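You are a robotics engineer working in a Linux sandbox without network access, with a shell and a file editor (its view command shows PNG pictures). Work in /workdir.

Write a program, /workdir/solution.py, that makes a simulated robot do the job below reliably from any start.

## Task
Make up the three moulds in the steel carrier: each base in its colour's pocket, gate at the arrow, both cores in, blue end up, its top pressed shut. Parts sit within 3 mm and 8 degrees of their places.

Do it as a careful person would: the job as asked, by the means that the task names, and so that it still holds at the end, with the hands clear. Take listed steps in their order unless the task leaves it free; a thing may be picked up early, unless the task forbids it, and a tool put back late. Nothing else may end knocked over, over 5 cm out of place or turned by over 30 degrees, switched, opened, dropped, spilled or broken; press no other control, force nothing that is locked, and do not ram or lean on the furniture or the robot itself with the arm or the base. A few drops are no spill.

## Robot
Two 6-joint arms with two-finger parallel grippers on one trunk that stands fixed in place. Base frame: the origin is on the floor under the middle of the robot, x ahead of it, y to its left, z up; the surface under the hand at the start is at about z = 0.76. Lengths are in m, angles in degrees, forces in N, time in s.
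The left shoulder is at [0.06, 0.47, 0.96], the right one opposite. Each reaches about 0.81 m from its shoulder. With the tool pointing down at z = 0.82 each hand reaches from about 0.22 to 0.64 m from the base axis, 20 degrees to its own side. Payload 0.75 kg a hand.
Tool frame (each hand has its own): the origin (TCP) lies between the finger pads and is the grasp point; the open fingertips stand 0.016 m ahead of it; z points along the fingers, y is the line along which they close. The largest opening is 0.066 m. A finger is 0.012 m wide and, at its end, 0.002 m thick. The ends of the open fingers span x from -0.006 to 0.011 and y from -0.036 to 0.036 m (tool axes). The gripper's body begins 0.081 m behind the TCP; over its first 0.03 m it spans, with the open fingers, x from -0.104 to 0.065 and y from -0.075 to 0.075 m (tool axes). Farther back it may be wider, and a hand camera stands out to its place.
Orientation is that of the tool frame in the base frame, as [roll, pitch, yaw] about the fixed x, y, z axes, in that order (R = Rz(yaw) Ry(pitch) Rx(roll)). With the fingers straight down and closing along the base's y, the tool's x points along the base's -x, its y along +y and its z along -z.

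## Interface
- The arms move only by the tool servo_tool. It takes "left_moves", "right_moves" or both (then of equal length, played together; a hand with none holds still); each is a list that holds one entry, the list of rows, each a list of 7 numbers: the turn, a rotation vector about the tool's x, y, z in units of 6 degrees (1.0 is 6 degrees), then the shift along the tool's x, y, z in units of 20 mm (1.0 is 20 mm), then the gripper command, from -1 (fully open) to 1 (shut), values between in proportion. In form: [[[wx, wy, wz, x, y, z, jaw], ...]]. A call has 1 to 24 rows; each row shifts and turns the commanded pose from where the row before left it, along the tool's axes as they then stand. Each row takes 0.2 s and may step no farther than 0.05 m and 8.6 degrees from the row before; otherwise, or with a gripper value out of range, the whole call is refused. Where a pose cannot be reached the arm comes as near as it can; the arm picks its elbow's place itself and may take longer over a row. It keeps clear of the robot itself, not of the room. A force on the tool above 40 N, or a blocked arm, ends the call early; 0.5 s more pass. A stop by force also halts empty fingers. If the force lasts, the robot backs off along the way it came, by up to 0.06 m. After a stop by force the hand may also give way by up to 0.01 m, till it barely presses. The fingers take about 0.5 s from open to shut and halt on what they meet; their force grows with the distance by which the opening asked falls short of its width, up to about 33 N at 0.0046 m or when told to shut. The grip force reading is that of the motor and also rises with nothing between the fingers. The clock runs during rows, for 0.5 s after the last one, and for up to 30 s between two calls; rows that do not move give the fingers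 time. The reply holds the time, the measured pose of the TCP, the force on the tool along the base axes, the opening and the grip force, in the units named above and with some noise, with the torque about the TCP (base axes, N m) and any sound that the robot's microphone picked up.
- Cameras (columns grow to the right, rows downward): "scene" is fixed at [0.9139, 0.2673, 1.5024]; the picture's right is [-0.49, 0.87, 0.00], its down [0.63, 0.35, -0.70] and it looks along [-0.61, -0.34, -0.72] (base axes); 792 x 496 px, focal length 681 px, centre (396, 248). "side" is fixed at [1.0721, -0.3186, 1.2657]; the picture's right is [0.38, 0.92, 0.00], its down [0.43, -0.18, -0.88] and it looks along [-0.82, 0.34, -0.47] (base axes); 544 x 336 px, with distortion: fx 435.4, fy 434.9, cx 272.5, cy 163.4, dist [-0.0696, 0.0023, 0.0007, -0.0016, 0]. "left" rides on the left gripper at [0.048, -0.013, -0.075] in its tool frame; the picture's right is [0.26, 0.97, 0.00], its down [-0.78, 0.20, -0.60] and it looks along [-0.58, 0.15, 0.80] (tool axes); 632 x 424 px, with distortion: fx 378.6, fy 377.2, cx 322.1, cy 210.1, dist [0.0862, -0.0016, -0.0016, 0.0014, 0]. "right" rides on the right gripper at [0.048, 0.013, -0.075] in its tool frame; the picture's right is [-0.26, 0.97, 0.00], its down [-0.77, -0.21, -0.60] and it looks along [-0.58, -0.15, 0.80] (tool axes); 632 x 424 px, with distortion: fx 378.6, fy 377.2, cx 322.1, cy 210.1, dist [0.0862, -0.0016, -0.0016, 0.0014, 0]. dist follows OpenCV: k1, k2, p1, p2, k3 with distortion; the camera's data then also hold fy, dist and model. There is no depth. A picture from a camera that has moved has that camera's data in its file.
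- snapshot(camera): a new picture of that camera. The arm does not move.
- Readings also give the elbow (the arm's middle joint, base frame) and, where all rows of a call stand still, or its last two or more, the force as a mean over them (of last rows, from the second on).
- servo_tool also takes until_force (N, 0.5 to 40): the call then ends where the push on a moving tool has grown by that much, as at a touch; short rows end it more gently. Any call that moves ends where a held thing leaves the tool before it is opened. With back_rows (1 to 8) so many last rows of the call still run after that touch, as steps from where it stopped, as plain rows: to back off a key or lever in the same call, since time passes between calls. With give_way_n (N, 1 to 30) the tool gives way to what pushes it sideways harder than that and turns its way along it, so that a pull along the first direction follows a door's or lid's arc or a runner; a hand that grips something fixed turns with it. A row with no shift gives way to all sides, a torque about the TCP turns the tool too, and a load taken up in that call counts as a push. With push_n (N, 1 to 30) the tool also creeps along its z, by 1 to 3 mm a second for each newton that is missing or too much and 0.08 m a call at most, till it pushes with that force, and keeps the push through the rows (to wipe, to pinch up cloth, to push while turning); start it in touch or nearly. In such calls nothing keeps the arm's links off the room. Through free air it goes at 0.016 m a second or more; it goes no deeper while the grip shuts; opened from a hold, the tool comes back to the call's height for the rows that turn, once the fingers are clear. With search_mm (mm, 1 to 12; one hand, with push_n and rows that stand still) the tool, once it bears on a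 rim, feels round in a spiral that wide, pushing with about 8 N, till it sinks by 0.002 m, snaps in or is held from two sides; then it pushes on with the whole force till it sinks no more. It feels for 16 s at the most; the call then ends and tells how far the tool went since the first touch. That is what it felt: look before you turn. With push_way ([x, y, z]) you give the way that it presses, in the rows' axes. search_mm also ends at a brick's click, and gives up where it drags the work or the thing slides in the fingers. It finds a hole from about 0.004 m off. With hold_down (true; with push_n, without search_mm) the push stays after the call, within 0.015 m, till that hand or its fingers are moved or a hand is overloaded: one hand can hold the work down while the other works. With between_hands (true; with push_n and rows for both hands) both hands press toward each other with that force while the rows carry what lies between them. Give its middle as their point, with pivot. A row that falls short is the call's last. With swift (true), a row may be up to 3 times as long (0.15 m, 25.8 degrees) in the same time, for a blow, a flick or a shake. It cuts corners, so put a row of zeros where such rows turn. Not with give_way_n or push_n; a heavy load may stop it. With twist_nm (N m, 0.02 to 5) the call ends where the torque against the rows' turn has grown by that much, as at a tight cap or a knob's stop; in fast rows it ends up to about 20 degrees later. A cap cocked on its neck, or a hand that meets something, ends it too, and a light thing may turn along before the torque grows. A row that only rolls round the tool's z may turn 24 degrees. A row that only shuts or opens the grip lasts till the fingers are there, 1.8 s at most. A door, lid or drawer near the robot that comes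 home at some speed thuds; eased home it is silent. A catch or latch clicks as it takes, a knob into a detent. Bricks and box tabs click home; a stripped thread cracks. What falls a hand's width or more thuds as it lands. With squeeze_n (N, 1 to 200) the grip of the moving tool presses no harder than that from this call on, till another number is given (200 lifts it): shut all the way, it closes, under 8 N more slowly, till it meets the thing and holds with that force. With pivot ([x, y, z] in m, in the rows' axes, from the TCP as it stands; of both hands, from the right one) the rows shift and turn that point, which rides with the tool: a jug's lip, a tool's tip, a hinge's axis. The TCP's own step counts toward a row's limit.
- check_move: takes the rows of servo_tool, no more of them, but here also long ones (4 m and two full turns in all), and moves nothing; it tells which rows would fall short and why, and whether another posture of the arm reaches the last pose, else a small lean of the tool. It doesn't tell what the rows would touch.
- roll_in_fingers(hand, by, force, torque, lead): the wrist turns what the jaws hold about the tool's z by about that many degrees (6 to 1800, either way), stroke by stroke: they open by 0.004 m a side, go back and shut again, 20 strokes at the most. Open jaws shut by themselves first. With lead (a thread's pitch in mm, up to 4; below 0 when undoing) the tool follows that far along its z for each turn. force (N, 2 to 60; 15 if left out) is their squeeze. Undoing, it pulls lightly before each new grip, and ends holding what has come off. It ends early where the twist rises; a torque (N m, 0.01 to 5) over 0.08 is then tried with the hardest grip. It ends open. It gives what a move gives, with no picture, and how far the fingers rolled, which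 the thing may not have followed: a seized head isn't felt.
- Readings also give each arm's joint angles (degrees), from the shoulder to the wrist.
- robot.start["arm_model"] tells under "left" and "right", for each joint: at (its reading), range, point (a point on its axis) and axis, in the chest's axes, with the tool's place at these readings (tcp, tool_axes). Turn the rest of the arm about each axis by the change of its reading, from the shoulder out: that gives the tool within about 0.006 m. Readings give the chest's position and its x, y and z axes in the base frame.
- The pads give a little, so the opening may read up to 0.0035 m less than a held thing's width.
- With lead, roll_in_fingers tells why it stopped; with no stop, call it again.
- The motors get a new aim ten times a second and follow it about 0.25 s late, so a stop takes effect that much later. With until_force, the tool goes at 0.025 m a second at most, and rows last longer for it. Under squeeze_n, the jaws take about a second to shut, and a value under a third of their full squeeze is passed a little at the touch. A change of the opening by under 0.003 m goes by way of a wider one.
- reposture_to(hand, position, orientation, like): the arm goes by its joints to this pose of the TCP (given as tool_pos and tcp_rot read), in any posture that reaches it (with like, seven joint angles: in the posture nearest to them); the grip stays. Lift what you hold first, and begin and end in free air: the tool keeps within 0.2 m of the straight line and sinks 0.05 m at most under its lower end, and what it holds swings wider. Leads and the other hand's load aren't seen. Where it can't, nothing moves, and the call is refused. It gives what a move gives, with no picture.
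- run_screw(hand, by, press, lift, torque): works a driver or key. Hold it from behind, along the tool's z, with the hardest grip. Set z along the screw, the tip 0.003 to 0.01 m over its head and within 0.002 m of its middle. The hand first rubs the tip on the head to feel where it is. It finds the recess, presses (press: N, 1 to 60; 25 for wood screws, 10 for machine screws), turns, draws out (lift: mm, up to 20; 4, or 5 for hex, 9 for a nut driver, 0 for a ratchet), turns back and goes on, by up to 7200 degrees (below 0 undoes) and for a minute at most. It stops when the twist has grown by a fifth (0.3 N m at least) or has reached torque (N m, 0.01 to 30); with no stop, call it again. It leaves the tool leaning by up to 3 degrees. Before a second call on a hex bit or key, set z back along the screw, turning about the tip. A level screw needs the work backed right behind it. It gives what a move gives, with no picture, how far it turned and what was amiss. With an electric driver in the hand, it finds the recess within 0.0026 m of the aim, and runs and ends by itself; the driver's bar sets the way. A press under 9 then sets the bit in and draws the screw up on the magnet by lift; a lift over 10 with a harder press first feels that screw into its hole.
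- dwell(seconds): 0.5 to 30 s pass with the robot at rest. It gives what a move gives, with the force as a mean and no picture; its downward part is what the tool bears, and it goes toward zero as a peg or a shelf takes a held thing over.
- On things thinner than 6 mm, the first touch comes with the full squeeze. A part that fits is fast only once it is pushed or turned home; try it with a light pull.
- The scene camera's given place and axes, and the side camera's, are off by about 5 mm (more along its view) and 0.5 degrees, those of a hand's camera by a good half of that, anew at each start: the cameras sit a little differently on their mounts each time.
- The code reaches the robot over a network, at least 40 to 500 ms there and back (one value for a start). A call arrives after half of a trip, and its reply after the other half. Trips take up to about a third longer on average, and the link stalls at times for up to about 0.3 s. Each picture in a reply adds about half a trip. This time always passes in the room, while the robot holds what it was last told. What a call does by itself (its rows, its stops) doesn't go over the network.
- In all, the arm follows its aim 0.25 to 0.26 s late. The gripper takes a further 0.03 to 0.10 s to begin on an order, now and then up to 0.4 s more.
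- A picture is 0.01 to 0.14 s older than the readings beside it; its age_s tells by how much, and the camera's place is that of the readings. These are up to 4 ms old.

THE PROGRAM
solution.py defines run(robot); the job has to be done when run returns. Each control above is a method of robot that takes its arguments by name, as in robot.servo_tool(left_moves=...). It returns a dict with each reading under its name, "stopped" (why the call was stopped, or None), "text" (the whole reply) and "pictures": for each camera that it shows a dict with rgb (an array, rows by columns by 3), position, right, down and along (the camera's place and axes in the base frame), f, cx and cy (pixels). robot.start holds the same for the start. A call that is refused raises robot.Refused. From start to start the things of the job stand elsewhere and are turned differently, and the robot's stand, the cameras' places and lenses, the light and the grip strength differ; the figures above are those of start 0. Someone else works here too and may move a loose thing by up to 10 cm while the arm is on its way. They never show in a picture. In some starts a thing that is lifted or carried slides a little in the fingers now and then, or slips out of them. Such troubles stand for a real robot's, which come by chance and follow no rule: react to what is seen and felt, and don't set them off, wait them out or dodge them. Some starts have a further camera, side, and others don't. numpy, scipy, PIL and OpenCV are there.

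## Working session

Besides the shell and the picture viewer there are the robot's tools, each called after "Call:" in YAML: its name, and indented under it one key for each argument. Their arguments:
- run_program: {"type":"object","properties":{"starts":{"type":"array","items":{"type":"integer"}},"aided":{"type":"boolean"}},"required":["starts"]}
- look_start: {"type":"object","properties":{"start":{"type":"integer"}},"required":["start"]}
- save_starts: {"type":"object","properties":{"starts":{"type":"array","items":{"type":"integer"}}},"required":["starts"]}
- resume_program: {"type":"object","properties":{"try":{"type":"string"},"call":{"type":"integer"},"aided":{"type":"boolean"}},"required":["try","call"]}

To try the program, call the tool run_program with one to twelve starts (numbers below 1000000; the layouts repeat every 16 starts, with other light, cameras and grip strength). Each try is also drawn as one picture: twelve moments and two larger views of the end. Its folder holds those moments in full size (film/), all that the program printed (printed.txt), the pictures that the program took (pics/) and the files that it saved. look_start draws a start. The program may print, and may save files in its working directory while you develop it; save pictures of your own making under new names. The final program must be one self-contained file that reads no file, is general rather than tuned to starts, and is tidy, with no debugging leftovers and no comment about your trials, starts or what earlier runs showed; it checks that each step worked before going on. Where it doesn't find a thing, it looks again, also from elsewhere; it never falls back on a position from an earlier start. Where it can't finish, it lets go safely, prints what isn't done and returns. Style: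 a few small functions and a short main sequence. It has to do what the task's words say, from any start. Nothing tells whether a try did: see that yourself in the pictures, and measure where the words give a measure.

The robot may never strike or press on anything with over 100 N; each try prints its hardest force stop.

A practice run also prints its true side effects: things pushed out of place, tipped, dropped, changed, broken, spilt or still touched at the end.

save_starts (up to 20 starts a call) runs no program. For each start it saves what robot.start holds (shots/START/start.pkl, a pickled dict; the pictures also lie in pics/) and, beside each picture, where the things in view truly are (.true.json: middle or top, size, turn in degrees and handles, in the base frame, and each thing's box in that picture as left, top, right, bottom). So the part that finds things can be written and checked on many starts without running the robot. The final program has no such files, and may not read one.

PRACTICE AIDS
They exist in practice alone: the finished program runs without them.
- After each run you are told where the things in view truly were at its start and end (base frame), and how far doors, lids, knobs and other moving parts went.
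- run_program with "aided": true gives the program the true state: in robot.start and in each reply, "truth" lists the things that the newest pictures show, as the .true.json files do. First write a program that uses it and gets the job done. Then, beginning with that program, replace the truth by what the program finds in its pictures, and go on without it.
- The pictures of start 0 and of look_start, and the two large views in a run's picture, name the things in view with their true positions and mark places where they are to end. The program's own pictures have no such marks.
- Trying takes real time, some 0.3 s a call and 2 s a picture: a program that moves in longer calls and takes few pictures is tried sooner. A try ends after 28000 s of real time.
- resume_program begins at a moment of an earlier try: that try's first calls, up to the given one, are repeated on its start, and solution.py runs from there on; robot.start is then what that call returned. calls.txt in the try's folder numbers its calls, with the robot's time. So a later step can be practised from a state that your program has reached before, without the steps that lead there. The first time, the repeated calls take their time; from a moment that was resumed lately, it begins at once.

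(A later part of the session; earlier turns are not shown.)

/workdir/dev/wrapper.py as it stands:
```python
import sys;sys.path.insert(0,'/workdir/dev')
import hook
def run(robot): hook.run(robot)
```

```bash
cd /workdir && cat dev/hook.py dev/ins.py dev/sum.py dev/ed.py
```

```text
"""development wrapper: logs what the program does"""
import sys;sys.path.insert(0,'/workdir/dev')
import dbg,pickle,numpy as np,time,cv2,os,traceback
np.set_printoptions(precision=1,suppress=True,linewidth=220,sign=' ')
def install(S,robot):
    f=open('log.txt','w',buffering=1); os.makedirs('o',exist_ok=True); st=dict(n=0,clock=0,truth=None,calls=0)
    def P(*a): print('%4d'%st['clock'],*a,file=f)
    def d(t): 
        return '%s/%s %s y%.0f t%.0f s%.2f%s'%(t.kind,t.colour[:2],(t.middle-[0,0,S.TABLE])*1000,np.degrees(np.arctan2(t.T[1,0],t.T[0,0])),np.degrees(np.arccos(np.clip(t.T[2,2],-1,1))),t.score,' in '+t.holder.colour if t.holder else ' sunk'*bool(t.seen_from>S.TABLE))
    def rel(A,B): return S.log(S.inv(A)@B)*([57.3]*3+[1000]*3)
    def wrap(o,name,after=None,before=None):
        g=getattr(o,name)
        def h(*a,**k):
            b=before(*a,**k) if before else None
            r=g(*a,**k)
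            if after: after(r,b,*a,**k)
            return r
        setattr(o,name,h)
    def take(r,b,a,reply):
        st['clock']=reply['clock']
        if reply.get('stopped'): P('   STOP',reply['stopped'])
        for l in reply.get('text','').split('\n'):
            if any(w in l.lower() for w in('sound','click','thud','short','slid','slip')): P('   TEXT',l[:200])
    wrap(S.Arm,'take',take)
    def go(r,b,a,T,*x,**k):
        t=a.tool; P('    go',a.side[0],'z%.1f'%((T[2,3]-S.TABLE)*1000),'err',(t-T)[:3,3]*1000,'%.1f'%np.degrees(S.apart(t,T)[1]),'F',np.array(a.reply[a.side+'_wrist_force']),'w%.1f'%(a.opening*1000),'' if k.get('free',x[1] if len(x)>1 else True) else 'contact')
    wrap(S.Arm,'go',go)
    wrap(S.Arm,'push',lambda r,b,a,T,f:P('    push',f,'tip',((a.tool@S.TIP)[:3,3]-[0,0,.76])*1000,'moved',rel(b,a.tool),'F',np.array(a.force),'M',np.array(a.reply[a.side+'_wrist_torque'])*10,'dq',np.degrees(a.aim-a.q)),lambda a,T,f:a.tool)
    wrap(S.Arm,'open_to',lambda r,b,a,w:P('    jaw %.1f -> %.1f F%.0f'%(w*1000,a.opening*1000,a.reply[a.side+'_finger_force'])))
    ids={}
    def snapmap(B): return [{**t.__dict__,'weight':None,'id':ids.setdefault(t,len(ids)),'holder':ids.setdefault(t.holder,len(ids)) if t.holder else None} for t in B.things]
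    def upd0(B,shot,held=None):
        c=st.get('carry'); a=[a for a in B.arms if np.allclose(a.tool,shot.tool,atol=1e-4)]
        pickle.dump(dict(pic={k:v for k,v in shot.picture.items() if k!='rgb'},camera=S.inv(shot.view),tool=shot.tool,opening=a[0].opening if a else .066,side=a[0].side if a else None,
            things=snapmap(B),held=ids.get(held),holder=ids.get(c.holder) if c and held else None,truth=st['truth'],clock=st['clock']),open('o/look%03d.pkl'%(st['n']+1),'wb'))
        return {t:t.T.copy() for t in B.things}
    def upd(r,old,B,shot,held=None):
        st['n']+=1; cv2.imwrite('o/%03d.jpg'%st['n'],dbg.overlay(S,shot,B.things,1.25)[...,::-1])
        P('  look',st['n'],' '.join('%s%s %.2f%s'%(t.kind[:2],t.colour[:2],t.score,(t.T-old[t])[:3,3]*1000) for t in B.things if t in old and not np.allclose(t.T,old[t]) and (t.kind=='carrier' or np.linalg.norm(shot.tool[:2,3]-t.middle[:2])<0.05)))
        for t in B.things:
            if t not in old: P('    NEW',d(t))
        for t in old:
            if t not in B.things: P('    LOST',d(t))
        st['B']=B
    wrap(S.Bench,'update',upd,upd0)
    wrap(S.Bench,'follow_held',lambda r,b,B,a,shot,i:(P('    held %.2f'%a.held.score,(a.in_hand-b)[:3,3]*1000,rel(b,a.in_hand)[:3])),lambda B,a,shot,i:a.in_hand.copy())
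    wrap(S.Carry,'__init__',lambda r,b,c,*a:st.update(carry=c))
    wrap(S.Bench,'look',lambda r,b,B,a,in_seat=False:P('    miss',st['carry'].miss*([57.3]*3+[1000]*3),tr(st['carry'].thing,st['carry'].holder)) if in_seat else None)
    wrap(S.Carry,'look',lambda r,b,c:P('    miss',c.miss*([57.3]*3+[1000]*3),tr(c.thing,c.holder)))
    wrap(S,'look_at',None,lambda B,x,y,h:P('SEARCH',B.missing(),'%.3f %.3f %.2f'%(x,y,h)))
    def snap(r,b,*a,**k):
        if r.get('truth'): st['truth']=r['truth']
    wrap(robot,'snapshot',snap)
    def tr(t,h):
        T=st['truth']
        if not T: return ''
        T=T['things'] if isinstance(T,dict) else T
        def f(t):
            c=[u for u in T if (t.kind in u['name'].split()) and (t.kind in S.CORES+('carrier',) or t.colour in u['name'])]
            return min(c,key=lambda u:np.linalg.norm(np.array(u['centre'])-t.middle)) if c else None
        a=f(t); b=f(h) if h else None
        if a is None: return ''
        o='TRUE tilt %s yaw %s z %.0f'%(a['tilt'],a['yaw'],(a['centre'][2]-.76)*1000)
        if b: o+=' rel %s est %s z %.1f'%((np.array(a['centre'])-b['centre'])[:2]*1000,(t.middle-h.middle)[:2]*1000,(t.middle[2]-.76)*1000)
        return o
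    wrap(S.Bench,'identify',lambda r,b,B,shot,t:P('    identify',d(r) if r else None,'same' if r is t else ''))
    wrap(S,'least_squares',lambda r,b,*a,**k:st.update(res=r.fun))
    def cal(r,b,arms,si):
        n=len(si); r=st['res'][:6*n].reshape(n,6); P('calib',[sum(s[0] is a for s in si) for a in arms],'med',np.median(abs(r),0),'out',int((abs(r).max(1)>5).sum()))
        for a in arms: P('  ',a.side,'%.2f'%a.mount_score,a.errors*np.r_[[57.3]*12,[1000]*6])
    wrap(S,'calibrate',cal)
    wrap(S,'survey',lambda r,b,arms:pickle.dump(dict(start=robot.start,pics=[(a.side,p) for a,p in r]),open('survey.pkl','wb')))
    def nm(m,b,B):
        try: pickle.dump(dict(things=[{**t.__dict__,'holder':B.things.index(t.holder) if t.holder else None} for t in B.things],bare=B.bare,plain=B.plain,table=B.table,arms=[(a.errors,a.mount) for a in B.arms]),open('o/state%03d.pkl'%st['n'],'wb'))
        except Exception as e: P('nostate',e)
        if m is None: P('NO MOVE'); return
        G=m.holder.T@m.goal if m.holder else m.goal; t=m.thing.T@m.grip; g=G@m.grip
        P('MOVE',m.arm.side,d(m.thing),'->',m.holder.colour if m.holder else 'spot',G[:2,3]*1000,'cost %.2f'%m.cost,'tilt %.0f %.0f'%tuple(np.degrees(np.arccos(np.clip([-t[2,2],-g[2,2]],-1,1)))),'w%.0f'%(m.width*1000),'q',np.degrees(m.arm.joints(g)).round(),'cpu %.1f'%(time.process_time()-b))
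    wrap(S,'next_move',nm,lambda B:time.process_time())
    wrap(S,'pick',lambda r,b,B,m:P('  picked' if r else '  NOT PICKED'))
    wrap(S,'press',lambda r,b,B,t:P('  PRESS',t.kind,t.colour,t.home,'gap %.2f'%((st.get('tip',0)-.02*(t.kind=='top')-B.faces.get(t.colour,0))*1000),'' if t in B.things else 'gone','%.2f'%t.score,rel(S.seat_of(t.kind,t.holder,t.colour),t.T),tr(t,t.holder)))
    wrap(S.Arm,'push',lambda r,b,a,T,f:st.update(tip=(a.tool@S.TIP)[2,3]))
    wrap(S.Carry,'set_down',None,lambda c:P('  NOTE set_down instead') if c.holder else None)
    def pl(r,t,B,m):
        P('  PLACED' if t.holder is m.holder and t in B.things else '  NOT PLACED',d(t),rel(S.seat_of(t.kind,m.holder,t.colour),t.T) if m.holder else rel(m.goal,t.T),tr(t,m.holder))
    wrap(S,'place',pl,lambda B,m:m.arm.held)
    S.P=P; S.d=d; S.rel=rel; S.wrap=wrap; S.st=st
    return st
def run(robot,setup=None):
    S=dbg.load(); st=install(S,robot)
    if setup: setup(S)
    try: S.run(robot)
    except Exception: S.P(traceback.format_exc()); print(traceback.format_exc()[-600:])
    for t in st['B'].things: S.P('END',S.d(t))
    print('seated',sum(t.holder is not None for t in st['B'].things),'cpu %.0f'%time.process_time())

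def restore(S,robot,run,state=None):
    """arms and bench as they were in an earlier try"""
    import glob
    run=glob.glob('/workdir/runs/'+run+'*')[0]; now=robot.start
    f=sorted(glob.glob(run+'/o/state*.pkl'))[-1] if state is None else run+'/o/state%03d.pkl'%state
    D=pickle.load(open(f,'rb'))
    class R: start=pickle.load(open(run+'/survey.pkl','rb'))['start']
    arms=[S.Arm(R,h) for h in('left','right')]
    for a,(e,m) in zip(arms,D['arms']):
        a.robot=robot; a.errors,a.mount=e,m
        if now is not None and a.side+'_tool_pos' in now: a.take(now); a.aim=a.q+a.lead(a.q,0)
    B=S.Bench(arms); B.things=[S.Thing(**{('home' if k=='shut' else k):v for k,v in t.items()}) for t in D['things']]; B.plain=D.get('plain',np.float32(np.where(D['bare'],3,-1)))
    if 'table' in D: B.table=D['table']
    for t in B.things: t.holder=None if t.holder is None else B.things[t.holder]
    return B
import glob,re,sys
for f in sorted(glob.glob('/workdir/runs/'+sys.argv[1]+'*/log.txt')):
    cur=None;out=[];prev=''
    for l in open(f):
        if ' MOVE ' in l and 'NO MOVE' not in l:
            m=re.match(r'\s*(\d+) MOVE (\w+) (\S+) .*-> (\w+)',l); cur=m.group(3)[:2] if m.group(4)!='spot' else None
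            out.append('|'+cur+m.group(2)[0] if cur else '.')
        if ' go ' in l: prev=l
        if cur and ' miss ' in l and 'contact' in prev:
            v=[float(x) for x in re.search(r'\[(.*?)\]',l).group(1).split()]
            out.append('%.0f'%v[5])
        for w,s in (('NOT PICKED','NP'),('NOT PLACED','NPL'),('LOST','LOST'),('STOP','STOP'),('NOTE','SD'),('Error','ERR'),('SEARCH','s')):
            if w in l: out.append(s)
    print(f.split('/')[-2][4:],' '.join(out).replace('-0','0').replace('s s s s','S4')[:420])
import sys,glob,re
for f in sorted(glob.glob('/workdir/runs/'+sys.argv[1]+'*/log.txt')):
    print('==',f.split('/')[-2]); L=open(f).read().split('\n'); cur=None
    for l in L:
        if ' MOVE ' in l and 'NO MOVE' not in l:
            m=re.match(r'\s*(\d+) MOVE (\w+) (\S+) .* t(\d+) .*-> (\w+) .*cost (\S+) tilt (\d+) (\d+)',l); g=m.groups()
            cur='%4s %s %s%s>%s c%s t%s/%s'%(g[0],g[1][0],g[2][:2]+g[2][-3:],'(tilt %s)'%g[3] if int(g[3])>3 else '',g[4][:2],g[5],g[6],g[7]); n=0; up=0; prev=False
        elif cur and ' go ' in l:
            n+=1; c='contact' in l
            up+=c and not prev; prev=c
        if cur and ('NOT P' in l or 'PLACED' in l):
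            print(cur,'gos',n,'pushes',up-1,l[5:130].strip() if 'NOT' in l else ''); cur=None
        elif any(w in l for w in('SEARCH','LOST','STOP','TEXT','Error','NO MOVE','PRESS','NOTE')): print('  ',l[:150])
def sub(p,*pairs):
    import glob
    p=glob.glob('/workdir/src/%s*'%p)[0] if len(p)==1 else p
    s=open(p).read()
    for a,b in pairs:
        assert s.count(a)==1,(p,a,s.count(a)); s=s.replace(a,b)
    open(p,'w').write(s)
def swap(p,first,nxt,new):
    """replace from the line starting with first up to the one starting with nxt"""
    import glob
    p=glob.glob('/workdir/src/%s*'%p)[0] if len(p)==1 else p
    s=open(p).read(); i=s.index(first); j=s.index(nxt,i+1) if nxt else len(s)
    open(p,'w').write(s[:i]+new+s[j:])
```

```bash
cd /workdir && cp dev/wrapper.py solution.py
```

```text
(no output)
```

Call:
run_program:
  starts: [20005,133,149]
  aided: true

```text
start 20005: the program ran to its end; ended at 1233 s after 856 calls; force stops 0; side effects: none; picture: runs/032_start20005/film.png
truly, at the start (base frame, m): steel mould carrier middle [0.457, 0.038, 0.767], turned -98.0 degrees; pink mould base middle [0.326, 0.109, 0.774], turned 87.0 degrees; broad blue-tipped core middle [0.476, -0.125, 0.781], turned -90.0 degrees; narrow blue-tipped core middle [0.377, -0.133, 0.776], turned -146.0 degrees; brown mould base middle [0.332, 0.025, 0.774], turned -101.0 degrees; broad blue-tipped core middle [0.519, -0.126, 0.776], turned 108.0 degrees; narrow blue-tipped core middle [0.436, -0.165, 0.781], turned -90.0 degrees; purple mould base middle [0.375, 0.222, 0.774], turned 128.0 degrees; broad blue-tipped core middle [0.519, -0.205, 0.776], turned 167.0 degrees; narrow blue-tipped core middle [0.39, -0.196, 0.776],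 turned 29.0 degrees; pink mould top middle [0.416, -0.317, 0.77], turned 60.0 degrees; brown mould top middle [0.341, -0.066, 0.77], turned -18.0 degrees; purple mould top middle [0.316, -0.18, 0.77], turned -87.0 degrees; talc tin lid middle [0.595, 0.15, 0.778], turned -90.0 degrees; wax ring middle [0.596, 0.031, 0.767], turned -82.0 degrees; talc tin middle [0.595, 0.15, 0.771], turned -90.0 degrees
truly, at the end (base frame, m): steel mould carrier middle [0.457, 0.038, 0.767], turned -98.0 degrees; pink mould base middle [0.462, 0.111, 0.78], turned -97.0 degrees; broad blue-tipped core middle [0.449, -0.035, 0.79], turned -98.0 degrees; narrow blue-tipped core middle [0.437, 0.041, 0.79], turned -98.0 degrees; brown mould base middle [0.452, 0.039, 0.78], turned -98.0 degrees; broad blue-tipped core middle [0.458, 0.039, 0.79], turned -98.0 degrees; narrow blue-tipped core middle [0.429, -0.032, 0.79], turned -98.0 degrees; purple mould base middle [0.443, -0.035, 0.78], turned -98.0 degrees; broad blue-tipped core middle [0.468, 0.111, 0.79], turned 82.0 degrees; narrow blue-tipped core middle [0.448, 0.113, 0.79], turned -98.0 degrees; pink mould top middle [0.462, 0.111, 0.802], turned -97.0 degrees; brown mould top middle [0.452, 0.039, 0.802], turned -98.0 degrees; purple mould top middle [0.443, -0.035, 0.802], turned -98.0 degrees; emergency stop middle [0.555, 0.413, 1.057], slid to 0.0 (shut 0.0, open 0.007); core stand middle [0.455, -0.167, 0.767], turned -90.0 degrees; bench scale tare button middle [0.584, -0.275, 0.779], slid to -0.0 (shut 0.0, open 0.002)
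truly, parts that move: emergency stop slides from 0 (shut) to 7 (open) mm: 0 at the start, 0 to 0 on the way, 0 at the end; bench scale tare button slides from 0 (shut) to 2 (open) mm: -0 at the start, -0 to -0 on the way, -0 at the end
The brown top stands too high and is seated anew.
All three moulds are made up.
seated 12 cpu 67

start 133: the program ran to its end; ended at 1094 s after 687 calls; force stops 0; side effects: none; picture: runs/032_start133/film.png
truly, at the start (base frame, m): steel mould carrier middle [0.457, 0.038, 0.767], turned -98.0 degrees; pink mould base middle [0.326, 0.109, 0.774], turned 87.0 degrees; broad blue-tipped core middle [0.476, -0.125, 0.781], turned -90.0 degrees; narrow blue-tipped core middle [0.377, -0.133, 0.776], turned -147.0 degrees; brown mould base middle [0.332, 0.025, 0.774], turned -101.0 degrees; broad blue-tipped core middle [0.519, -0.126, 0.776], turned 107.0 degrees; narrow blue-tipped core middle [0.436, -0.165, 0.781], turned -90.0 degrees; purple mould base middle [0.375, 0.222, 0.774], turned 128.0 degrees; broad blue-tipped core middle [0.519, -0.205, 0.776], turned 167.0 degrees; narrow blue-tipped core middle [0.39, -0.196, 0.776], turned 29.0 degrees; pink mould top middle [0.416, -0.317, 0.77], turned 60.0 degrees; brown mould top middle [0.341, -0.067, 0.77], turned -18.0 degrees; purple mould top middle [0.316, -0.18, 0.77], turned -87.0 degrees; core stand middle [0.456, -0.165, 0.767], turned -90.0 degrees; bench scale tare button middle [0.584, -0.275, 0.779], slid to -0.0 (shut 0.0, open 0.002); rubber stamp middle [0.59, -0.39, 0.796], turned -84.0 degrees
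truly, at the end (base frame, m): steel mould carrier middle [0.457, 0.038, 0.767], turned -98.0 degrees; pink mould base middle [0.462, 0.112, 0.78], turned -98.0 degrees; broad blue-tipped core middle [0.449, -0.035, 0.79], turned -98.0 degrees; narrow blue-tipped core middle [0.438, 0.041, 0.79], turned -98.0 degrees; brown mould base middle [0.452, 0.038, 0.78], turned -98.0 degrees; broad blue-tipped core middle [0.458, 0.038, 0.79], turned -98.0 degrees; narrow blue-tipped core middle [0.428, -0.032, 0.79], turned -98.0 degrees; purple mould base middle [0.443, -0.034, 0.78], turned -98.0 degrees; broad blue-tipped core middle [0.469, 0.111, 0.79], turned -98.0 degrees; narrow blue-tipped core middle [0.448, 0.113, 0.79], turned 82.0 degrees; pink mould top middle [0.462, 0.112, 0.802], turned -98.0 degrees; brown mould top middle [0.452, 0.038, 0.802], turned -98.0 degrees; purple mould top middle [0.443, -0.034, 0.802], turned -98.0 degrees; core stand middle [0.455, -0.165, 0.767], turned -90.0 degrees; bench scale tare button middle [0.584, -0.275, 0.779], slid to -0.0 (shut 0.0, open 0.002); rubber stamp middle [0.59, -0.39, 0.796], turned -84.0 degrees
truly, parts that move: bench scale tare button slides from 0 (shut) to 2 (open) mm: -0 at the start, -0 to -0 on the way, -0 at the end
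All three moulds are made up.
seated 12 cpu 60

start 149: the program ran to its end; ended at 1415 s after 863 calls; force stops 0; side effects: none; picture: runs/032_start149/film.png
truly, at the start (base frame, m): steel mould carrier middle [0.457, 0.038, 0.767], turned -98.0 degrees; pink mould base middle [0.326, 0.109, 0.774], turned 87.0 degrees; broad blue-tipped core middle [0.476, -0.125, 0.781], turned -90.0 degrees; narrow blue-tipped core middle [0.377, -0.133, 0.776], turned -146.0 degrees; brown mould base middle [0.332, 0.025, 0.774], turned -101.0 degrees; broad blue-tipped core middle [0.519, -0.126, 0.776], turned 108.0 degrees; narrow blue-tipped core middle [0.436, -0.165, 0.781], turned -90.0 degrees; purple mould base middle [0.375, 0.222, 0.774], turned 128.0 degrees; broad blue-tipped core middle [0.519, -0.205, 0.776], turned 167.0 degrees; narrow blue-tipped core middle [0.39, -0.196, 0.776], turned 29.0 degrees; pink mould top middle [0.416, -0.317, 0.77], turned 60.0 degrees; brown mould top middle [0.341, -0.066, 0.77], turned -18.0 degrees; purple mould top middle [0.316, -0.18, 0.77], turned -87.0 degrees; rubber stamp middle [0.59, -0.39, 0.796], turned -84.0 degrees; core stand middle [0.456, -0.165, 0.767], turned -90.0 degrees; bench scale tare button middle [0.584, -0.275, 0.779], slid to -0.0 (shut 0.0, open 0.002)
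truly, at the end (base frame, m): steel mould carrier middle [0.457, 0.038, 0.767], turned -98.0 degrees; pink mould base middle [0.462, 0.111, 0.78], turned -98.0 degrees; broad blue-tipped core middle [0.449, -0.035, 0.79], turned -98.0 degrees; narrow blue-tipped core middle [0.438, 0.04, 0.79], turned -98.0 degrees; brown mould base middle [0.452, 0.038, 0.78], turned -98.0 degrees; broad blue-tipped core middle [0.458, 0.037, 0.79], turned -98.0 degrees; narrow blue-tipped core middle [0.428, -0.033, 0.79], turned -98.0 degrees; purple mould base middle [0.442, -0.034, 0.78], turned -98.0 degrees; broad blue-tipped core middle [0.468, 0.11, 0.79], turned -98.0 degrees; narrow blue-tipped core middle [0.448, 0.113, 0.79], turned 82.0 degrees; pink mould top middle [0.462, 0.111, 0.802], turned -99.0 degrees; brown mould top middle [0.452, 0.038, 0.802], turned -97.0 degrees; purple mould top middle [0.442, -0.034, 0.802], turned -98.0 degrees; power switch middle [0.545, 0.422, 0.964], turned to 90.0 degrees (shut 0.0, open 90.0); emergency stop middle [0.555, 0.413, 1.057], slid to 0.0 (shut 0.0, open 0.007); core stand middle [0.455, -0.166, 0.767], turned -90.0 degrees
truly, parts that move: bench scale tare button slides from 0 (shut) to 2 (open) mm: -0 at the start, -0 to -0 on the way, -0 at the end; power switch turns from 0 (shut) to 90 (open) degrees: 90 at the start, 90 to 90 on the way, 90 at the end; emergency stop slides from 0 (shut) to 7 (open) mm: 0 at the start, 0 to 0 on the way, 0 at the end
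The broad core slipped out of the fingers and has to be found again.
The purple top stands too high and is seated anew.
All three moulds are made up.
seated 12 cpu 89
```

```bash
cd /workdir && cp dev/sol_031.py solution.py && python3 dev/ins.py 032; python3 dev/sum.py 032 | grep -E "==|baple|babase|bapu|ba/pu|ba" | head -60
```

```text
start133 s |bal 0 |bal 0 |bal 0 |nar 1 |brr 16 1 |nar 0 . |nal 15 0 . |brl 0 . |brl -1 |tor 0 . |tol 0 . |tol 0
start149 s |bal 0 |bal 0 |bal 0 |nar 0 |brr -1 |nar -1 . |nal 0 . |brl 16 18 18 16 0 . STOP NPL s s . . NP |brl NP |brl NP . NPL s |brl 0 |tor 2 . |tol 1 . |tol 1
start20005 s |bal 0 |bal 8 8 0 |bal LOST NP |bal 0 |nar 0 |brr 14 -1 |nar -1 . |nal 1 . |brl 12 1 . |brl 16 0 |tor 1 . |tol 0 . |tol 1
== 032_start133
  96 l ba/pi>st c1.78 t0/0 gos 18 pushes 0 
    156   PRESS base pink True gap 0.00  0.79 [-0.1  0.1 -0.  -0.3 -0.2  0.2] TRUE tilt 0 yaw -98.0 z 20 rel [  6.  74.] est [  5.4  74.2] z 19.8
 156 l ba/br>st c1.87 t5/5 gos 17 pushes 0 
    202   PRESS base brown True gap 0.00  0.82 [-0.   0.  -0.  -0.1 -0.1  0.1] TRUE tilt 0 yaw -98.0 z 20 rel [-4.  0.] est [-4.1  0.6] z 19.0
 202 l ba/pu>st c2.55 t20/20 gos 32 pushes 0 
    309   PRESS base purple True gap 0.00  0.86 [-0.   0.1 -0.1 -0.2 -0.   0.2] TRUE tilt 0 yaw -98.0 z 20 rel [-14. -72.] est [-13.6 -72.6] z 19.3
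== 032_start149
  98 l ba/pi>st c1.78 t0/0 gos 23 pushes 0 
    166   PRESS base pink True gap 0.00  0.84 [-0.1 -0.1 -0.1  0.3 -0.   0.2] TRUE tilt 0 yaw -98.0 z 20 rel [  5.  73.] est [  5.6  73.6] z 19.0
 166 l ba/br>st c1.87 t5/5 gos 34 pushes 0 
    236   PRESS base brown True gap 0.00  0.85 [-0.1  0.1 -0.1  0.1 -0.   0.1] TRUE tilt 0 yaw -98.0 z 20 rel [-4.  0.] est [-4.   0.4] z 18.7
 236 l ba/pu>st c2.53 t20/20 gos 19 pushes 0 
    328   PRESS base purple True gap 0.00  0.84 [-0.   0.1 -0.1  0.   0.2  0.1] TRUE tilt 0 yaw -98.0 z 20 rel [-14. -74.] est [-13.4 -72.9] z 19.6
== 032_start20005
  95 l ba/pi>st c1.78 t0/0 gos 31 pushes 0 
    168   PRESS base pink True gap 0.00  0.83 [-0.1 -0.  -0.   0.2 -0.1  0.2] TRUE tilt 0 yaw -98.0 z 20 rel [  5.  73.] est [  5.4  73.7] z 18.9
 168 l ba/br>st c1.88 t5/5 gos 59 pushes 2 
    264   PRESS base brown True gap 0.00  0.85 [-0.   0.  -0.1  0.2 -0.   0.1] TRUE tilt 0 yaw -98.0 z 20 rel [-4.  0.] est [-4.   0.4] z 18.4
    279     LOST base/pu [ 376.3  222.5   13.3] y128 t1 s0.00
 264 l ba/pu>st c2.55 t20/20 gos 3 pushes -1 NOT PICKED
 281 l ba/pu>st c2.28 t19/20 gos 23 pushes 0 
    361   PRESS base purple True gap 0.00  0.83 [-0.   0.1 -0.4 -0.   0.4  0.1] TRUE tilt 0 yaw -98.0 z 20 rel [-14. -73.] est [-13.2 -72.9] z 19.4
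```

```bash
cd /workdir && grep -n "MOVE\|PLACED\|calib\|  left\|  right" runs/032_start20005/log.txt | head -30 | cut -c1-230
```

```text
23:  85 calib [19, 20] med [ 0.3  0.3  0.2  0.5  0.4  0.6] out 1
24:  85    left 0.99 [ 1.  -0.2  0.4 -3.1 -0.6 -3.5  0.2 -0.2  0.   0.  -0.1 -0.1  0.2  1.  -1.2 -0.   3.1 -0.2]
25:  85    right 0.96 [-1.1 -0.2 -0.1  4.1 -0.3 -6.9 -0.1 -0.3  0.1  0.1  0.1 -0.1 -0.3 -2.3  4.2  0.  -3.1 -0.5]
62:  95 MOVE left base/pi [ 326.7  109.3   12.1] y87 t0 s0.96 -> steel [ 464.6  112.2] cost 1.78 tilt 0 0 w46 q [-43. -30.  54.   3.  67. 149.] cpu 0.2
125: 153   PLACED base/pi [ 464.6  111.7   18.9] y-97 t0 s0.88 in steel [ 0.  -0.1  0.   0.1  0.1  0.1] TRUE tilt 0 yaw -98.0 z 20 rel [  6.  73.] est [  5.7  73.8] z 18.9
140: 168 MOVE left base/br [ 333.2   25.4   12.3] y-100 t0 s0.92 -> steel [ 454.7   38.4] cost 1.88 tilt 5 5 w46 q [-50. -22.  39.   7.  70. 141.] cpu 0.4
252: 247   PLACED base/br [ 455.3   38.1   18.6] y-97 t0 s0.91 in steel [ 0.1 -0.1 -0.   0.2  0.4  0. ] TRUE tilt 0 yaw -98.0 z 20 rel [-3.  0.] est [-3.6  0.3] z 18.6
268: 264 MOVE left base/pu [ 376.2  222.5   12.9] y129 t0 s0.94 -> steel [445.  -34.9] cost 2.55 tilt 20 20 w46 q [-59. -16.  29.  20.  66. 127.] cpu 0.6
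278: 281 MOVE left base/pu [ 430.   249.7   13.1] y124 t1 s0.86 -> steel [445.  -34.9] cost 2.28 tilt 19 20 w46 q [-59. -16.  29.  20.  66. 127.] cpu 0.0
324: 325   PLACED base/pu [446.  -35.9  19. ] y-97 t0 s0.84 in steel [ 0.  -0.  -0.3  0.1  0.4 -0. ] TRUE tilt 0 yaw -98.0 z 20 rel [-13. -74.] est [-12.8 -73. ] z 19.0
341: 361 MOVE right narrow/bl [ 437.9 -167.5   17.2] y90 t0 s0.54 -> purple [429.9 -32.6] cost 1.07 tilt 0 0 w12 q [  51.  -23.   37.   -4.   77. -115.] cpu 0.4
403: 409   PLACED narrow/bl [431.  -31.4  30.5] y82 t0 s0.88 in purple [ -0.   -0.  180.   -0.3   0.   -0. ] TRUE tilt 0 yaw -99.0 z 30 rel [-14.   3.] est [-14.8   2.5] z 30.5
404: 409 MOVE right broad/bl [ 477.  -125.8   21.6] y90 t0 s0.80 -> purple [451.7 -34.8] cost 1.18 tilt 5 5 w12 q [ 51. -20.  32.  -8.  77.  66.] cpu 0.3
473: 468   PLACED broad/bl [451.9 -35.2  30. ] y82 t0 s0.83 in purple [  0.   -0.  179.9   0.   -0.   -0. ] TRUE tilt 0 yaw -100.0 z 30 rel [ 6. -1.] est [ 5.9 -0.9] z 30.0
474: 468 MOVE right narrow/bl [ 378.2 -133.2   15.8] y34 t0 s0.83 -> brown [ 439.5   40.1] cost 2.20 tilt 20 20 w15 q [ 51. -21.  34.   8.  60. -30.] cpu 0.2
533: 517   PLACED narrow/bl [ 439.    40.2   30.7] y82 t0 s0.95 in brown [ -0.1  -0.  180.   -0.   -0.    0. ] TRUE tilt 0 yaw -98.0 z 30 rel [-15.   2.] est [-14.9   2.1] z 30.7
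534: 517 MOVE right narrow/bl [ 390.5 -195.9   16.9] y-152 t0 s0.91 -> spot [ 316.   20.] cost 2.35 tilt 0 0 w12 q [  64.  -28.   48.   -4.   70. -140.] cpu 3.9
565: 563   PLACED narrow/bl [ 315.8   19.7   15.1] y120 t0 s0.80 [-0.  -0.  -0.2 -0.1  0.3 -0.9] TRUE tilt 0 yaw -60.0 z 16
566: 563 MOVE left narrow/bl [ 315.8   19.7   15.1] y120 t0 s0.80 -> pink [ 449.   113.8] cost 1.02 tilt 0 0 w12 q [-43. -33.  56.   3.  68. -31.] cpu 2.7
609: 612   PLACED narrow/bl [ 449.7  113.4   29.9] y82 t0 s0.94 in pink [ -0.   -0.  180.    0.1   0.3   0. ] TRUE tilt 0 yaw -98.0 z 30 rel [-14.   2.] est [-14.6   1.9] z 29.9
610: 612 MOVE right broad/bl [ 521.2 -205.3   16.6] y167 t0 s0.96 -> spot [ 316.   20.] cost 2.38 tilt 0 0 w12 q [  64.  -28.   48.   -4.   70. -140.] cpu 2.4
645: 663   PLACED broad/bl [ 315.9   19.9   15.9] y119 t0 s0.80 [-0.1 -0.  -1.  -0.1  0.1 -0.1] TRUE tilt 0 yaw 119.0 z 16
646: 663 MOVE left broad/bl [ 315.9   19.9   15.9] y119 t0 s0.80 -> pink [ 470.2  110.7] cost 1.03 tilt 0 0 w12 q [-42. -29.  48.   3.  72. -30.] cpu 1.2
694: 715   PLACED broad/bl [ 470.8  110.7   30.3] y82 t0 s0.86 in pink [   0.    -0.  -180.     0.     0.1    0. ] TRUE tilt 0 yaw 82.0 z 30 rel [ 6. -1.] est [ 6.1 -0.9] z 30.3
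695: 715 MOVE right broad/bl [ 520.9 -125.6   16.5] y106 t0 s0.93 -> spot [ 344.    6.] cost 2.59 tilt 5 5 w12 q [ 58. -28.  50.   1.  67. 122.] cpu 1.3
728: 766   PLACED broad/bl [ 344.2    6.1   15.8] y-150 t0 s0.70 [-0.  -0.1 -0.2 -0.1  0.  -0.2] TRUE tilt 0 yaw -151.0 z 16
729: 766 MOVE left broad/bl [ 344.2    6.1   15.8] y-150 t0 s0.70 -> brown [ 460.1   37.8] cost 1.16 tilt 5 5 w12 q [-49. -21.  32.   6.  76. -37.] cpu 0.0
785: 816   PLACED broad/bl [ 459.9   38.1   30.5] y-99 t0 s0.96 in brown [-0.   0.  -0.1  0.   0.1  0. ] TRUE tilt 0 yaw -100.0 z 30 rel [ 6.  0.] est [ 6.1 -0.9] z 30.5
786: 816 MOVE right top/pu [ 317.5 -179.6   10. ] y-87 t0 s0.85 -> purple [445.7 -34. ] cost 1.42 tilt 5 5 w46 q [  52.  -24.   38.   -9.   74. -113.] cpu 0.9
835: 868   PLACED top/pu [445.8 -33.8  42.7] y-98 t0 s1.00 in purple [ 0.1 -0.   0.1  0.   0.1  0.1] TRUE tilt 0 yaw -98.0 z 42 rel [ 0.  0.] est [ 0. -0.] z 42.7
```

```bash
cd /workdir && ls runs/031_start20005/pics | head -12; awk '$2>270 && $2<790' runs/031_start20005/calls.txt | grep snapshot | awk '{printf "%s@%s ", $1,$2}'; echo; cat runs/031_start20005/pics/$(ls runs/031_start20005/pics | grep json | sed -n 60p); ls runs/031_start20005/pics | grep png | sed -n 40,150p | tr '\n' ' '
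```

```text
000_left.json
000_left.png
000_right.json
000_right.png
000_scene.json
000_scene.png
000_side.json
000_side.png
004_left.json
004_left.png
007_left.json
007_left.png
207@272.7 210@275.3 216@281.1 219@284.0 225@289.7 231@295.7 235@299.3 241@305.0 243@306.6 245@308.1 251@313.9 257@319.6 263@325.4 266@328.5 269@331.6 272@334.6 277@339.3 282@344.0 284@345.4 287@348.3 293@354.1 299@359.9 303@363.4 309@369.1 313@373.3 317@377.9 319@379.7 330@393.4 334@406.4 336@408.5 348@422.2 352@434.9 354@437.1 357@440.0 363@445.7 369@451.4 375@457.2 379@461.6 385@467.3 391@473.3 397@479.1 403@484.8 409@491.6 415@497.5 421@503.6 427@509.6 433@515.3 436@518.3 439@522.4 441@524.6 447@530.8 450@533.2 456@539.0 458@540.4 462@544.5 468@550.3 474@556.1 480@561.9 483@564.4 487@568.7 493@574.4 499@580.2 503@583.7 509@589.8 513@594.0 516@597.9 518@600.2 520@602.1 522@603.6 528@609.3 534@615.4 537@618.2 541@621.9 547@627.7 553@633.4 559@639.2 562@642.2 566@646.0 572@651.7 578@657.4 584@663.3 587@666.2 590@670.1 592@672.4 598@678.5 600@679.8 602@681.3 608@686.9 611@689.8 617@695.5 623@701.1 626@703.6 632@709.4 636@713.7 641@718.3 644@720.8 649@725.5 655@731.2 659@735.4 663@747.3 665@749.1 673@759.5 677@768.0 679@770.0 687@779.6 
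{"position": [0.4044, 0.0281, 0.8799], "right": [-0.0546, 0.9981, 0.0271], "down": [0.722, 0.0207, 0.6917], "along": [0.6898, 0.0574, -0.7218], "f": 378.6, "cx": 322.1, "cy": 210.1, "fy": 377.2, "dist": [0.0862, -0.0016, -0.0016, 0.0014, 0], "model": "radial", "age_s": 0.047}1023_left.png 1029_left.png 1031_left.png 1037_left.png 1041_left.png 1046_right.png 1048_right.png 1055_right.png 1058_right.png 1060_right.png 1069_right.png 1074_left.png 1076_left.png 107_left.png 1082_left.png 1085_left.png 1092_left.png 1096_left.png 1099_left.png 1102_left.png 1109_left.png 1113_left.png 1117_right.png 1119_right.png 111_left.png 1123_right.png 1125_right.png 1127_right.png 1129_right.png 1138_right.png 1141_right.png 1143_right.png 1149_right.png 1155_right.png 1161_right.png 1167_right.png 116_left.png 1172_right.png 1176_right.png 1179_right.png 1181_right.png 1189_right.png 118_left.png 1195_right.png 1197_right.png 1203_right.png 1208_left.png 1210_left.png 1221_left.png 1224_left.png 1226_left.png 1232_left.png 1237_left.png 1241_left.png 1245_right.png 1247_right.png 1255_right.png 1259_right.png 1261_right.png 1268_right.png 1273_left.png 1275_left.png 1282_left.png 1287_left.png 1291_left.png 1295_left.png 1298_left.png 1302_left.png 1308_left.png 1312_left.png 1318_right.png 132_left.png 1333_right.png 1339_left.png 134_left.png 1351_left.png 1354_left.png 1356_left.png 136_left.png 1386_left.png 1389_left.png 1402_left.png 1404_left.png 1415_left.png 145_left.png 148_left.png 155_left.png 160_left.png 167_left.png 173_left.png 177_left.png 183_left.png 189_left.png 196_left.png 198_left.png 201_left.png 208_left.png 214_left.png 216_left.png 221_left.png 224_left.png 227_left.png 231_left.png 238_left.png 241_left.png 247_left.png 250_left.png 257_left.png 263_left.png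 267_left.png 274_left.png 
```

```bash
cd /workdir && awk '/MOVE left broad/{c++} c>=2' runs/032_start149/log.txt | grep -vE "^ *[0-9]+ +(go|jaw|push)" | cut -c1-210 | head -110
```

```text
 797 MOVE left broad/bl [272.  -21.    4.9] y-145 t90 s0.94 -> spot [ 338.    74.1] cost 6.54 tilt 0 0 w18 q [ -53.  -40.   76.    3.   54. -108.] cpu 6.3
 815   look 125 brbl 0.93[ 0.2 -0.   1.8]
 815     identify broad/bl [272.3 -21.1   6.9] y-164 t90 s0.93 
 817   look 126 brbl 0.90[-0.3  0.4  0.5]
 825   picked
 827     held 0.96 [ 1.4 -0.1 -0.3] [-0.7 -0.4 -1.2]
 827   look 127 
 827     miss [  2.4  -0.9 177.9 -57.5 -79.6  27.2] TRUE tilt 90 yaw 119.0 z 32
 838     held 0.96 [-0.3  0.3  3.5] [ 0.5 -2.7 -0.9]
 838   look 128 cast 0.94[-0.3  0.1 -0.1]
 838     miss [ 2.  -2.1 -0.5 -0.5 -0.3 68.3] TRUE tilt 86 yaw 78.0 z 75
 840     held 0.96 [ 0.1 -0.  -0.2] [ 0.1 -0.8 -0.2]
 840   look 129 
 840     miss [ 0.7 -0.8  0.1 -0.2  0.3  7.6] TRUE tilt 89 yaw 115.0 z 13
 847   look 130 cast 1.00[ 0.2  0.4  0.1] brbl 0.92[-0.3  0.3 -0.5]
 847   PLACED broad/bl [ 346.7   88.3    6. ] y-77 t90 s0.92 [ 0.1  0.1 -0.1 -0.3 -0.4  0.6] TRUE tilt 90 yaw -120.0 z 6
 847 MOVE left broad/bl [ 346.7   88.3    6. ] y-77 t90 s0.92 -> spot [ 344.   92.] cost 5.31 tilt 40 50 w18 q [-34. -38.  87. -60.  60. 133.] cpu 6.9
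 859   look 131 cast 0.88[-0.5  0.2  0. ] brbl 0.95[-0.5 -0.1 -1. ]
 859     identify broad/bl [ 353.9   96.7   13.7] y61 t0 s0.70 sunk 
 859   NOT PICKED
 859 MOVE left broad/bl [ 353.9   96.7   13.7] y61 t0 s0.70 sunk -> brown [ 458.9   39. ] cost 1.11 tilt 5 5 w12 q [-50. -23.  37.   6.  73. 142.] cpu 0.0
 864   look 132 cast 0.82[ 0.3 -0.4  0. ] brbl 0.67[-7.   1.3 -0.9]
 864     identify broad/bl [ 346.8   97.9   12.8] y60 t0 s0.67 sunk same
 866   look 133 
 868   NOT PICKED
 868 MOVE left broad/bl [ 346.8   97.9   12.8] y60 t0 s0.00 sunk -> brown [ 459.1   38.5] cost 1.31 tilt 5 5 w12 q [-49. -21.  32.   6.  76. -38.] cpu 0.0
 878   look 134 
 878     identify broad/bl [ 346.7   87.9    5.4] y-90 t90 s0.98 
 878   NOT PICKED
 878 MOVE left broad/bl [ 346.7   87.9    5.4] y-90 t90 s0.98 -> spot [ 318.    8.] cost 5.17 tilt 40 50 w18 q [-45. -34.  78. -63.  56. 124.] cpu 5.6
 898   look 135 cast 0.91[-0.4  0.4  0. ] brbl 0.95[-0.7  0.4 -0.4]
 898     identify broad/bl [ 346.    88.2    4.8] y-90 t91 s0.95 
 900   look 136 brbl 0.86[-0.  -0.1  0.6]
 907   picked
 909     held 0.90 [ 0.8 -0.8 -1.1] [-1.3  0.9 -0.6]
 909   look 137 cast 1.00[-0.3 -0.1 -0.1]
 909     miss [ -62.8 -110.9 -126.2   18.6   68.    33.7] TRUE tilt 90 yaw 136.0 z 34
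 921     held 0.93 [ 0.2 -0.1 -1.4] [ 0.2 -0.9 -0.4]
 921   look 138 
 921     miss [-1.   0.5 -0.3  0.2 -0.1 71.2] TRUE tilt 1 yaw -118.0 z 87
 923     held 0.86 [-0.3  0.1  0.4] [ 0.1 -0.4  0.4]
 923   look 139 
 923     miss [-0.2  0.4  0.5 -0.8 -0.6  9.7] TRUE tilt 0 yaw -118.0 z 25
 931   look 140 
 931   NOT PLACED broad/bl [ 318.4    6.8   15.8] y-120 t1 s0.00 [ 0.2 -0.7  0.2  1.   1.  -0.2] TRUE tilt 0 yaw -118.0 z 16
 931 SEARCH ['blue'] 0.318 0.007 0.13
 939   look 141 cast 0.85[ 0.6 -0.3  0.1]
 939     NEW broad/bl [ 318.     5.3   15.1] y63 t0 s0.71
 939 MOVE left broad/bl [ 318.     5.3   15.1] y63 t0 s0.71 -> brown [ 459.    38.5] cost 1.15 tilt 5 5 w12 q [-49. -21.  32.   6.  76. -38.] cpu 0.0
 941   look 142 brbl 0.80[-0.4  0.   0.9]
 941     identify broad/bl [ 317.4    5.5   16.8] y63 t0 s0.90 sunk 
 943   look 143 brbl 0.81[-0.1 -0.1 -0.6]
 951   picked
 953     held 0.87 [-0.2  0.7  1.4] [ 0.2 -0.6 -0.6]
 953   look 144 
 953     miss [  -0.     0.3  -20.8 -142.5  -33.9   16.2] TRUE tilt 1 yaw -118.0 z 48 rel [-138.  -34.] est [-136.5  -34.7] z 46.3
 957     held 0.92 [ 1.  -0.5 -1.1] [ 0.1  0.5  0.4]
 957   look 145 cast 0.88[ 0.4 -0.  -0.1] babr 0.96[ 0.4 -0.1 -0.1] nabl 0.89[ 0.4 -0.  -0.1]
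 957     miss [-0.3  0.2  0.4 -1.6  0.4 56. ] TRUE tilt 0 yaw -97.0 z 86 rel [ 4.  0.] est [ 4.4 -0.4] z 86.1
 963     held 0.89 [-0.2 -0.1  0.2] [-0.4  0.4 -0.5]
 963   look 146 cast 0.84[-0.2  0.1 -0.4] babr 0.95[-0.4  0.2 -0.3] nabl 0.91[-0.5  0.3 -0.4]
 963     miss [-0.5 -0.3 -0.2  1.   0.1 21.6] TRUE tilt 0 yaw -98.0 z 51 rel [ 6.  0.] est [ 6.8 -0.6] z 51.3
 969     held 0.90 [ 0.1 -0.  -0. ] [ 0.1  0.1  0.2]
 969   look 147 cast 0.86[ 0.2  0.1  0. ] babr 0.93[ 0.2  0.1  0. ] nabl 0.91[ 0.3  0.1  0. ]
 969     miss [-0.2  0.2  0.3 -0.5 -0.7 21.7] TRUE tilt 1 yaw -97.0 z 52 rel [ 5. -1.] est [ 5.5 -1.5] z 51.5
 970     held 0.90 [-0.  -0.1  0.1] [-0.1  0.1 -0.1]
 970   look 148 cast 0.85[ 0.1  0.   0.2] babr 0.93[ 0.1  0.1  0.2] nabl 0.89[ 0.1  0.   0.1]
 970     miss [-0.3  0.1 -0.2 -0.3 -0.6 22.1] TRUE tilt 1 yaw -98.0 z 52 rel [ 5. -1.] est [ 5.7 -1.4] z 52.0
 977     held 0.98 [-0.1 -0.1 -0. ] [-0.  0.  0.]
 977   look 149 cast 0.71[-0.2 -0.3 -0.1] babr 0.80[-0.1 -0.4 -0.1] nabl 0.88[ 0.  -0.4 -0. ]
 977     miss [-0.2 -0.1  0.1  0.4 -0.7  0. ] TRUE tilt 1 yaw -97.0 z 30 rel [ 6. -1.] est [ 6.3 -1.5] z 29.9
 982   look 150 cast 0.87[-0.   0.1 -0.1] babr 0.89[-0.   0.1 -0.1] nabl 0.99[-0.   0.2 -0.1] brbl 0.91[ 0.2 -0.1 -0.1]
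 982   PLACED broad/bl [ 459.3   38.3   29.8] y82 t0 s0.91 in brown [  -0.    -0.  -180.     0.1    0.2    0. ] TRUE tilt 0 yaw -97.0 z 30 rel [ 6. -1.] est [ 6.1 -1. ] z 29.8
 982 MOVE right top/pu [ 317.9 -179.9    9.5] y-86 t0 s0.99 -> purple [443.7 -34.3] cost 1.41 tilt 5 5 w46 q [  52.  -24.   38.   -8.   74. -113.] cpu 1.1
 999   look 151 topu 1.00[-0.2  0.4  0.7]
 999     identify top/pu [ 317.7 -179.5   10.2] y-87 t0 s1.00 
1001   look 152 topu 0.99[ 0.   0.2 -0.1]
1008   picked
1010     held 0.98 [ 3.1 -1.2 -0.4] [ 0.1  0.9 -0.1]
1010   look 153 
1010     miss [   1.2   -0.2   10.8 -124.8 -143.7   -2.4] TRUE tilt 1 yaw -87.0 z 39 rel [-125. -143.] est [-124.8 -143.9] z 39.1
1014     held 0.99 [ 0.  0.  0.] [ 0.1 -0.1 -0.1]
1014   look 154 cast 0.80[ 0.1  0.   0.3]
1014     miss [ -0.3   0.1   0.1 -12.6 -73.4  38. ] TRUE tilt 0 yaw -98.0 z 79 rel [-13. -73.] est [-12.6 -73.3] z 80.0
1017     held 0.99 [ 0.1  0.1 -0.1] [ 0.2 -0.2  0.1]
1017   look 155 cast 0.84[ 0.5  0.2  0.3] bapu 0.87[ 0.6  0.1  0.2] nabl 0.82[ 0.6  0.1  0.2] brbl 0.92[ 0.6  0.1  0.2]
1017     miss [-0.4  0.2  0.2 -2.5 -1.2 38.4] TRUE tilt 0 yaw -98.0 z 79 rel [-2. -1.] est [-2.4 -1.1] z 80.6
1019     held 0.99 [-0.  0.  0.] [-0.1 -0.1  0. ]
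1019   look 156 cast 0.85[ 0.  0. -0.] bapu 0.87[-0.1  0.   0. ] nabl 0.82[-0.1  0.  -0. ] brbl 0.92[-0.1  0.   0. ]
1019     miss [-0.1  0.5 -0.1 -1.6 -0.5 17. ] TRUE tilt 0 yaw -98.0 z 58 rel [-2.  0.] est [-1.5 -0.5] z 59.2
1023     held 0.99 [-0. -0.  0.] [ 0.  0.  0.]
1023   look 157 cast 0.87[-0.1 -0.  -0. ] bapu 0.87[-0.1 -0.  -0. ] nabl 0.82[-0.1 -0.  -0. ] brbl 0.92[-0.1 -0.  -0. ]
1023     miss [ 0.2 -0.1 -0.  -1.1  0.6 18.4] TRUE tilt 1 yaw -98.0 z 60 rel [-1.  1.] est [-1.2  0.6] z 60.6
1024     held 0.99 [-0.  0. -0.] [ 0. -0. -0.]
1024   look 158 cast 0.87[ 0. -0. -0.] bapu 0.87[ 0.  0.  0.] nabl 0.82[ 0.  0.  0.] brbl 0.92[ 0.  0.  0.]
1024     miss [-0.   0.1 -0.1 -1.6 -0.3 19.1] TRUE tilt 0 yaw -98.0 z 60 rel [-2.  0.] est [-1.6 -0.3] z 61.3
1026     held 0.99 [ 0. -0. -0.] [-0.  0.  0.]
1026   look 159 cast 0.88[ 0. -0.  0.] bapu 0.87[-0. -0.  0.] nabl 0.82[-0. -0.  0.] brbl 0.92[-0. -0.  0.]
1026     miss [ 0.   0.1 -0.1 -1.4 -0.2 19.2] TRUE tilt 0 yaw -98.0 z 60 rel [-2.  0.] est [-1.4 -0.2] z 61.5
1033     held 0.99 [-0. -0. -0.] [-0. -0. -0.]
1033   look 160 cast 0.93[ 0.  0. -0.] bapu 0.80[-0.1  0.  -0. ] nabl 0.82[-0.1  0.  -0. ] brbl 0.92[-0.1  0.  -0.1]
1033     miss [ 0.2 -0.3 -0.  -0.4  0.1  1.7] TRUE tilt 1 yaw -98.0 z 43 rel [-1.  0.] est [-0.4  0. ] z 43.8
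1038   look 161 cast 0.83[-0.  -0.1  0.6] bapu 0.89[-0.2  0.   1. ] nabl 0.82[-0.2  0.1  1. ] brbl 0.92[-0.2 -0.   1. ] topu 0.99[ 0.  -0.1  1.8]
1038   PLACED top/pu [444.3 -34.1  44. ] y-98 t0 s0.99 in purple [-0.1 -0.  -0.2  0.   0.3  0.8] TRUE tilt 0 yaw -99.0 z 43 rel [ 0.  0.] est [ 0.3 -0.1] z 44.0
1038 MOVE right top/pi [ 417.6 -316.2   11.6] y60 t0 s0.99 -> spot [ 320.   42.] cost 2.43 tilt 5 5 w46 q [  66.  -25.   46.   -7.   65. -138.] cpu 0.9
1050   look 162 topi 0.95[ 0.3 -0.  -0.1]
1050     identify top/pi [ 417.8 -316.2   11.5] y60 t0 s0.95 
1052   look 163 topi 0.99[ 0.1 -0.1 -0.3]
1060   picked
1061     held 0.99 [ 0.5 -0.6  0. ] [-0.2  0.2  0. ]
```

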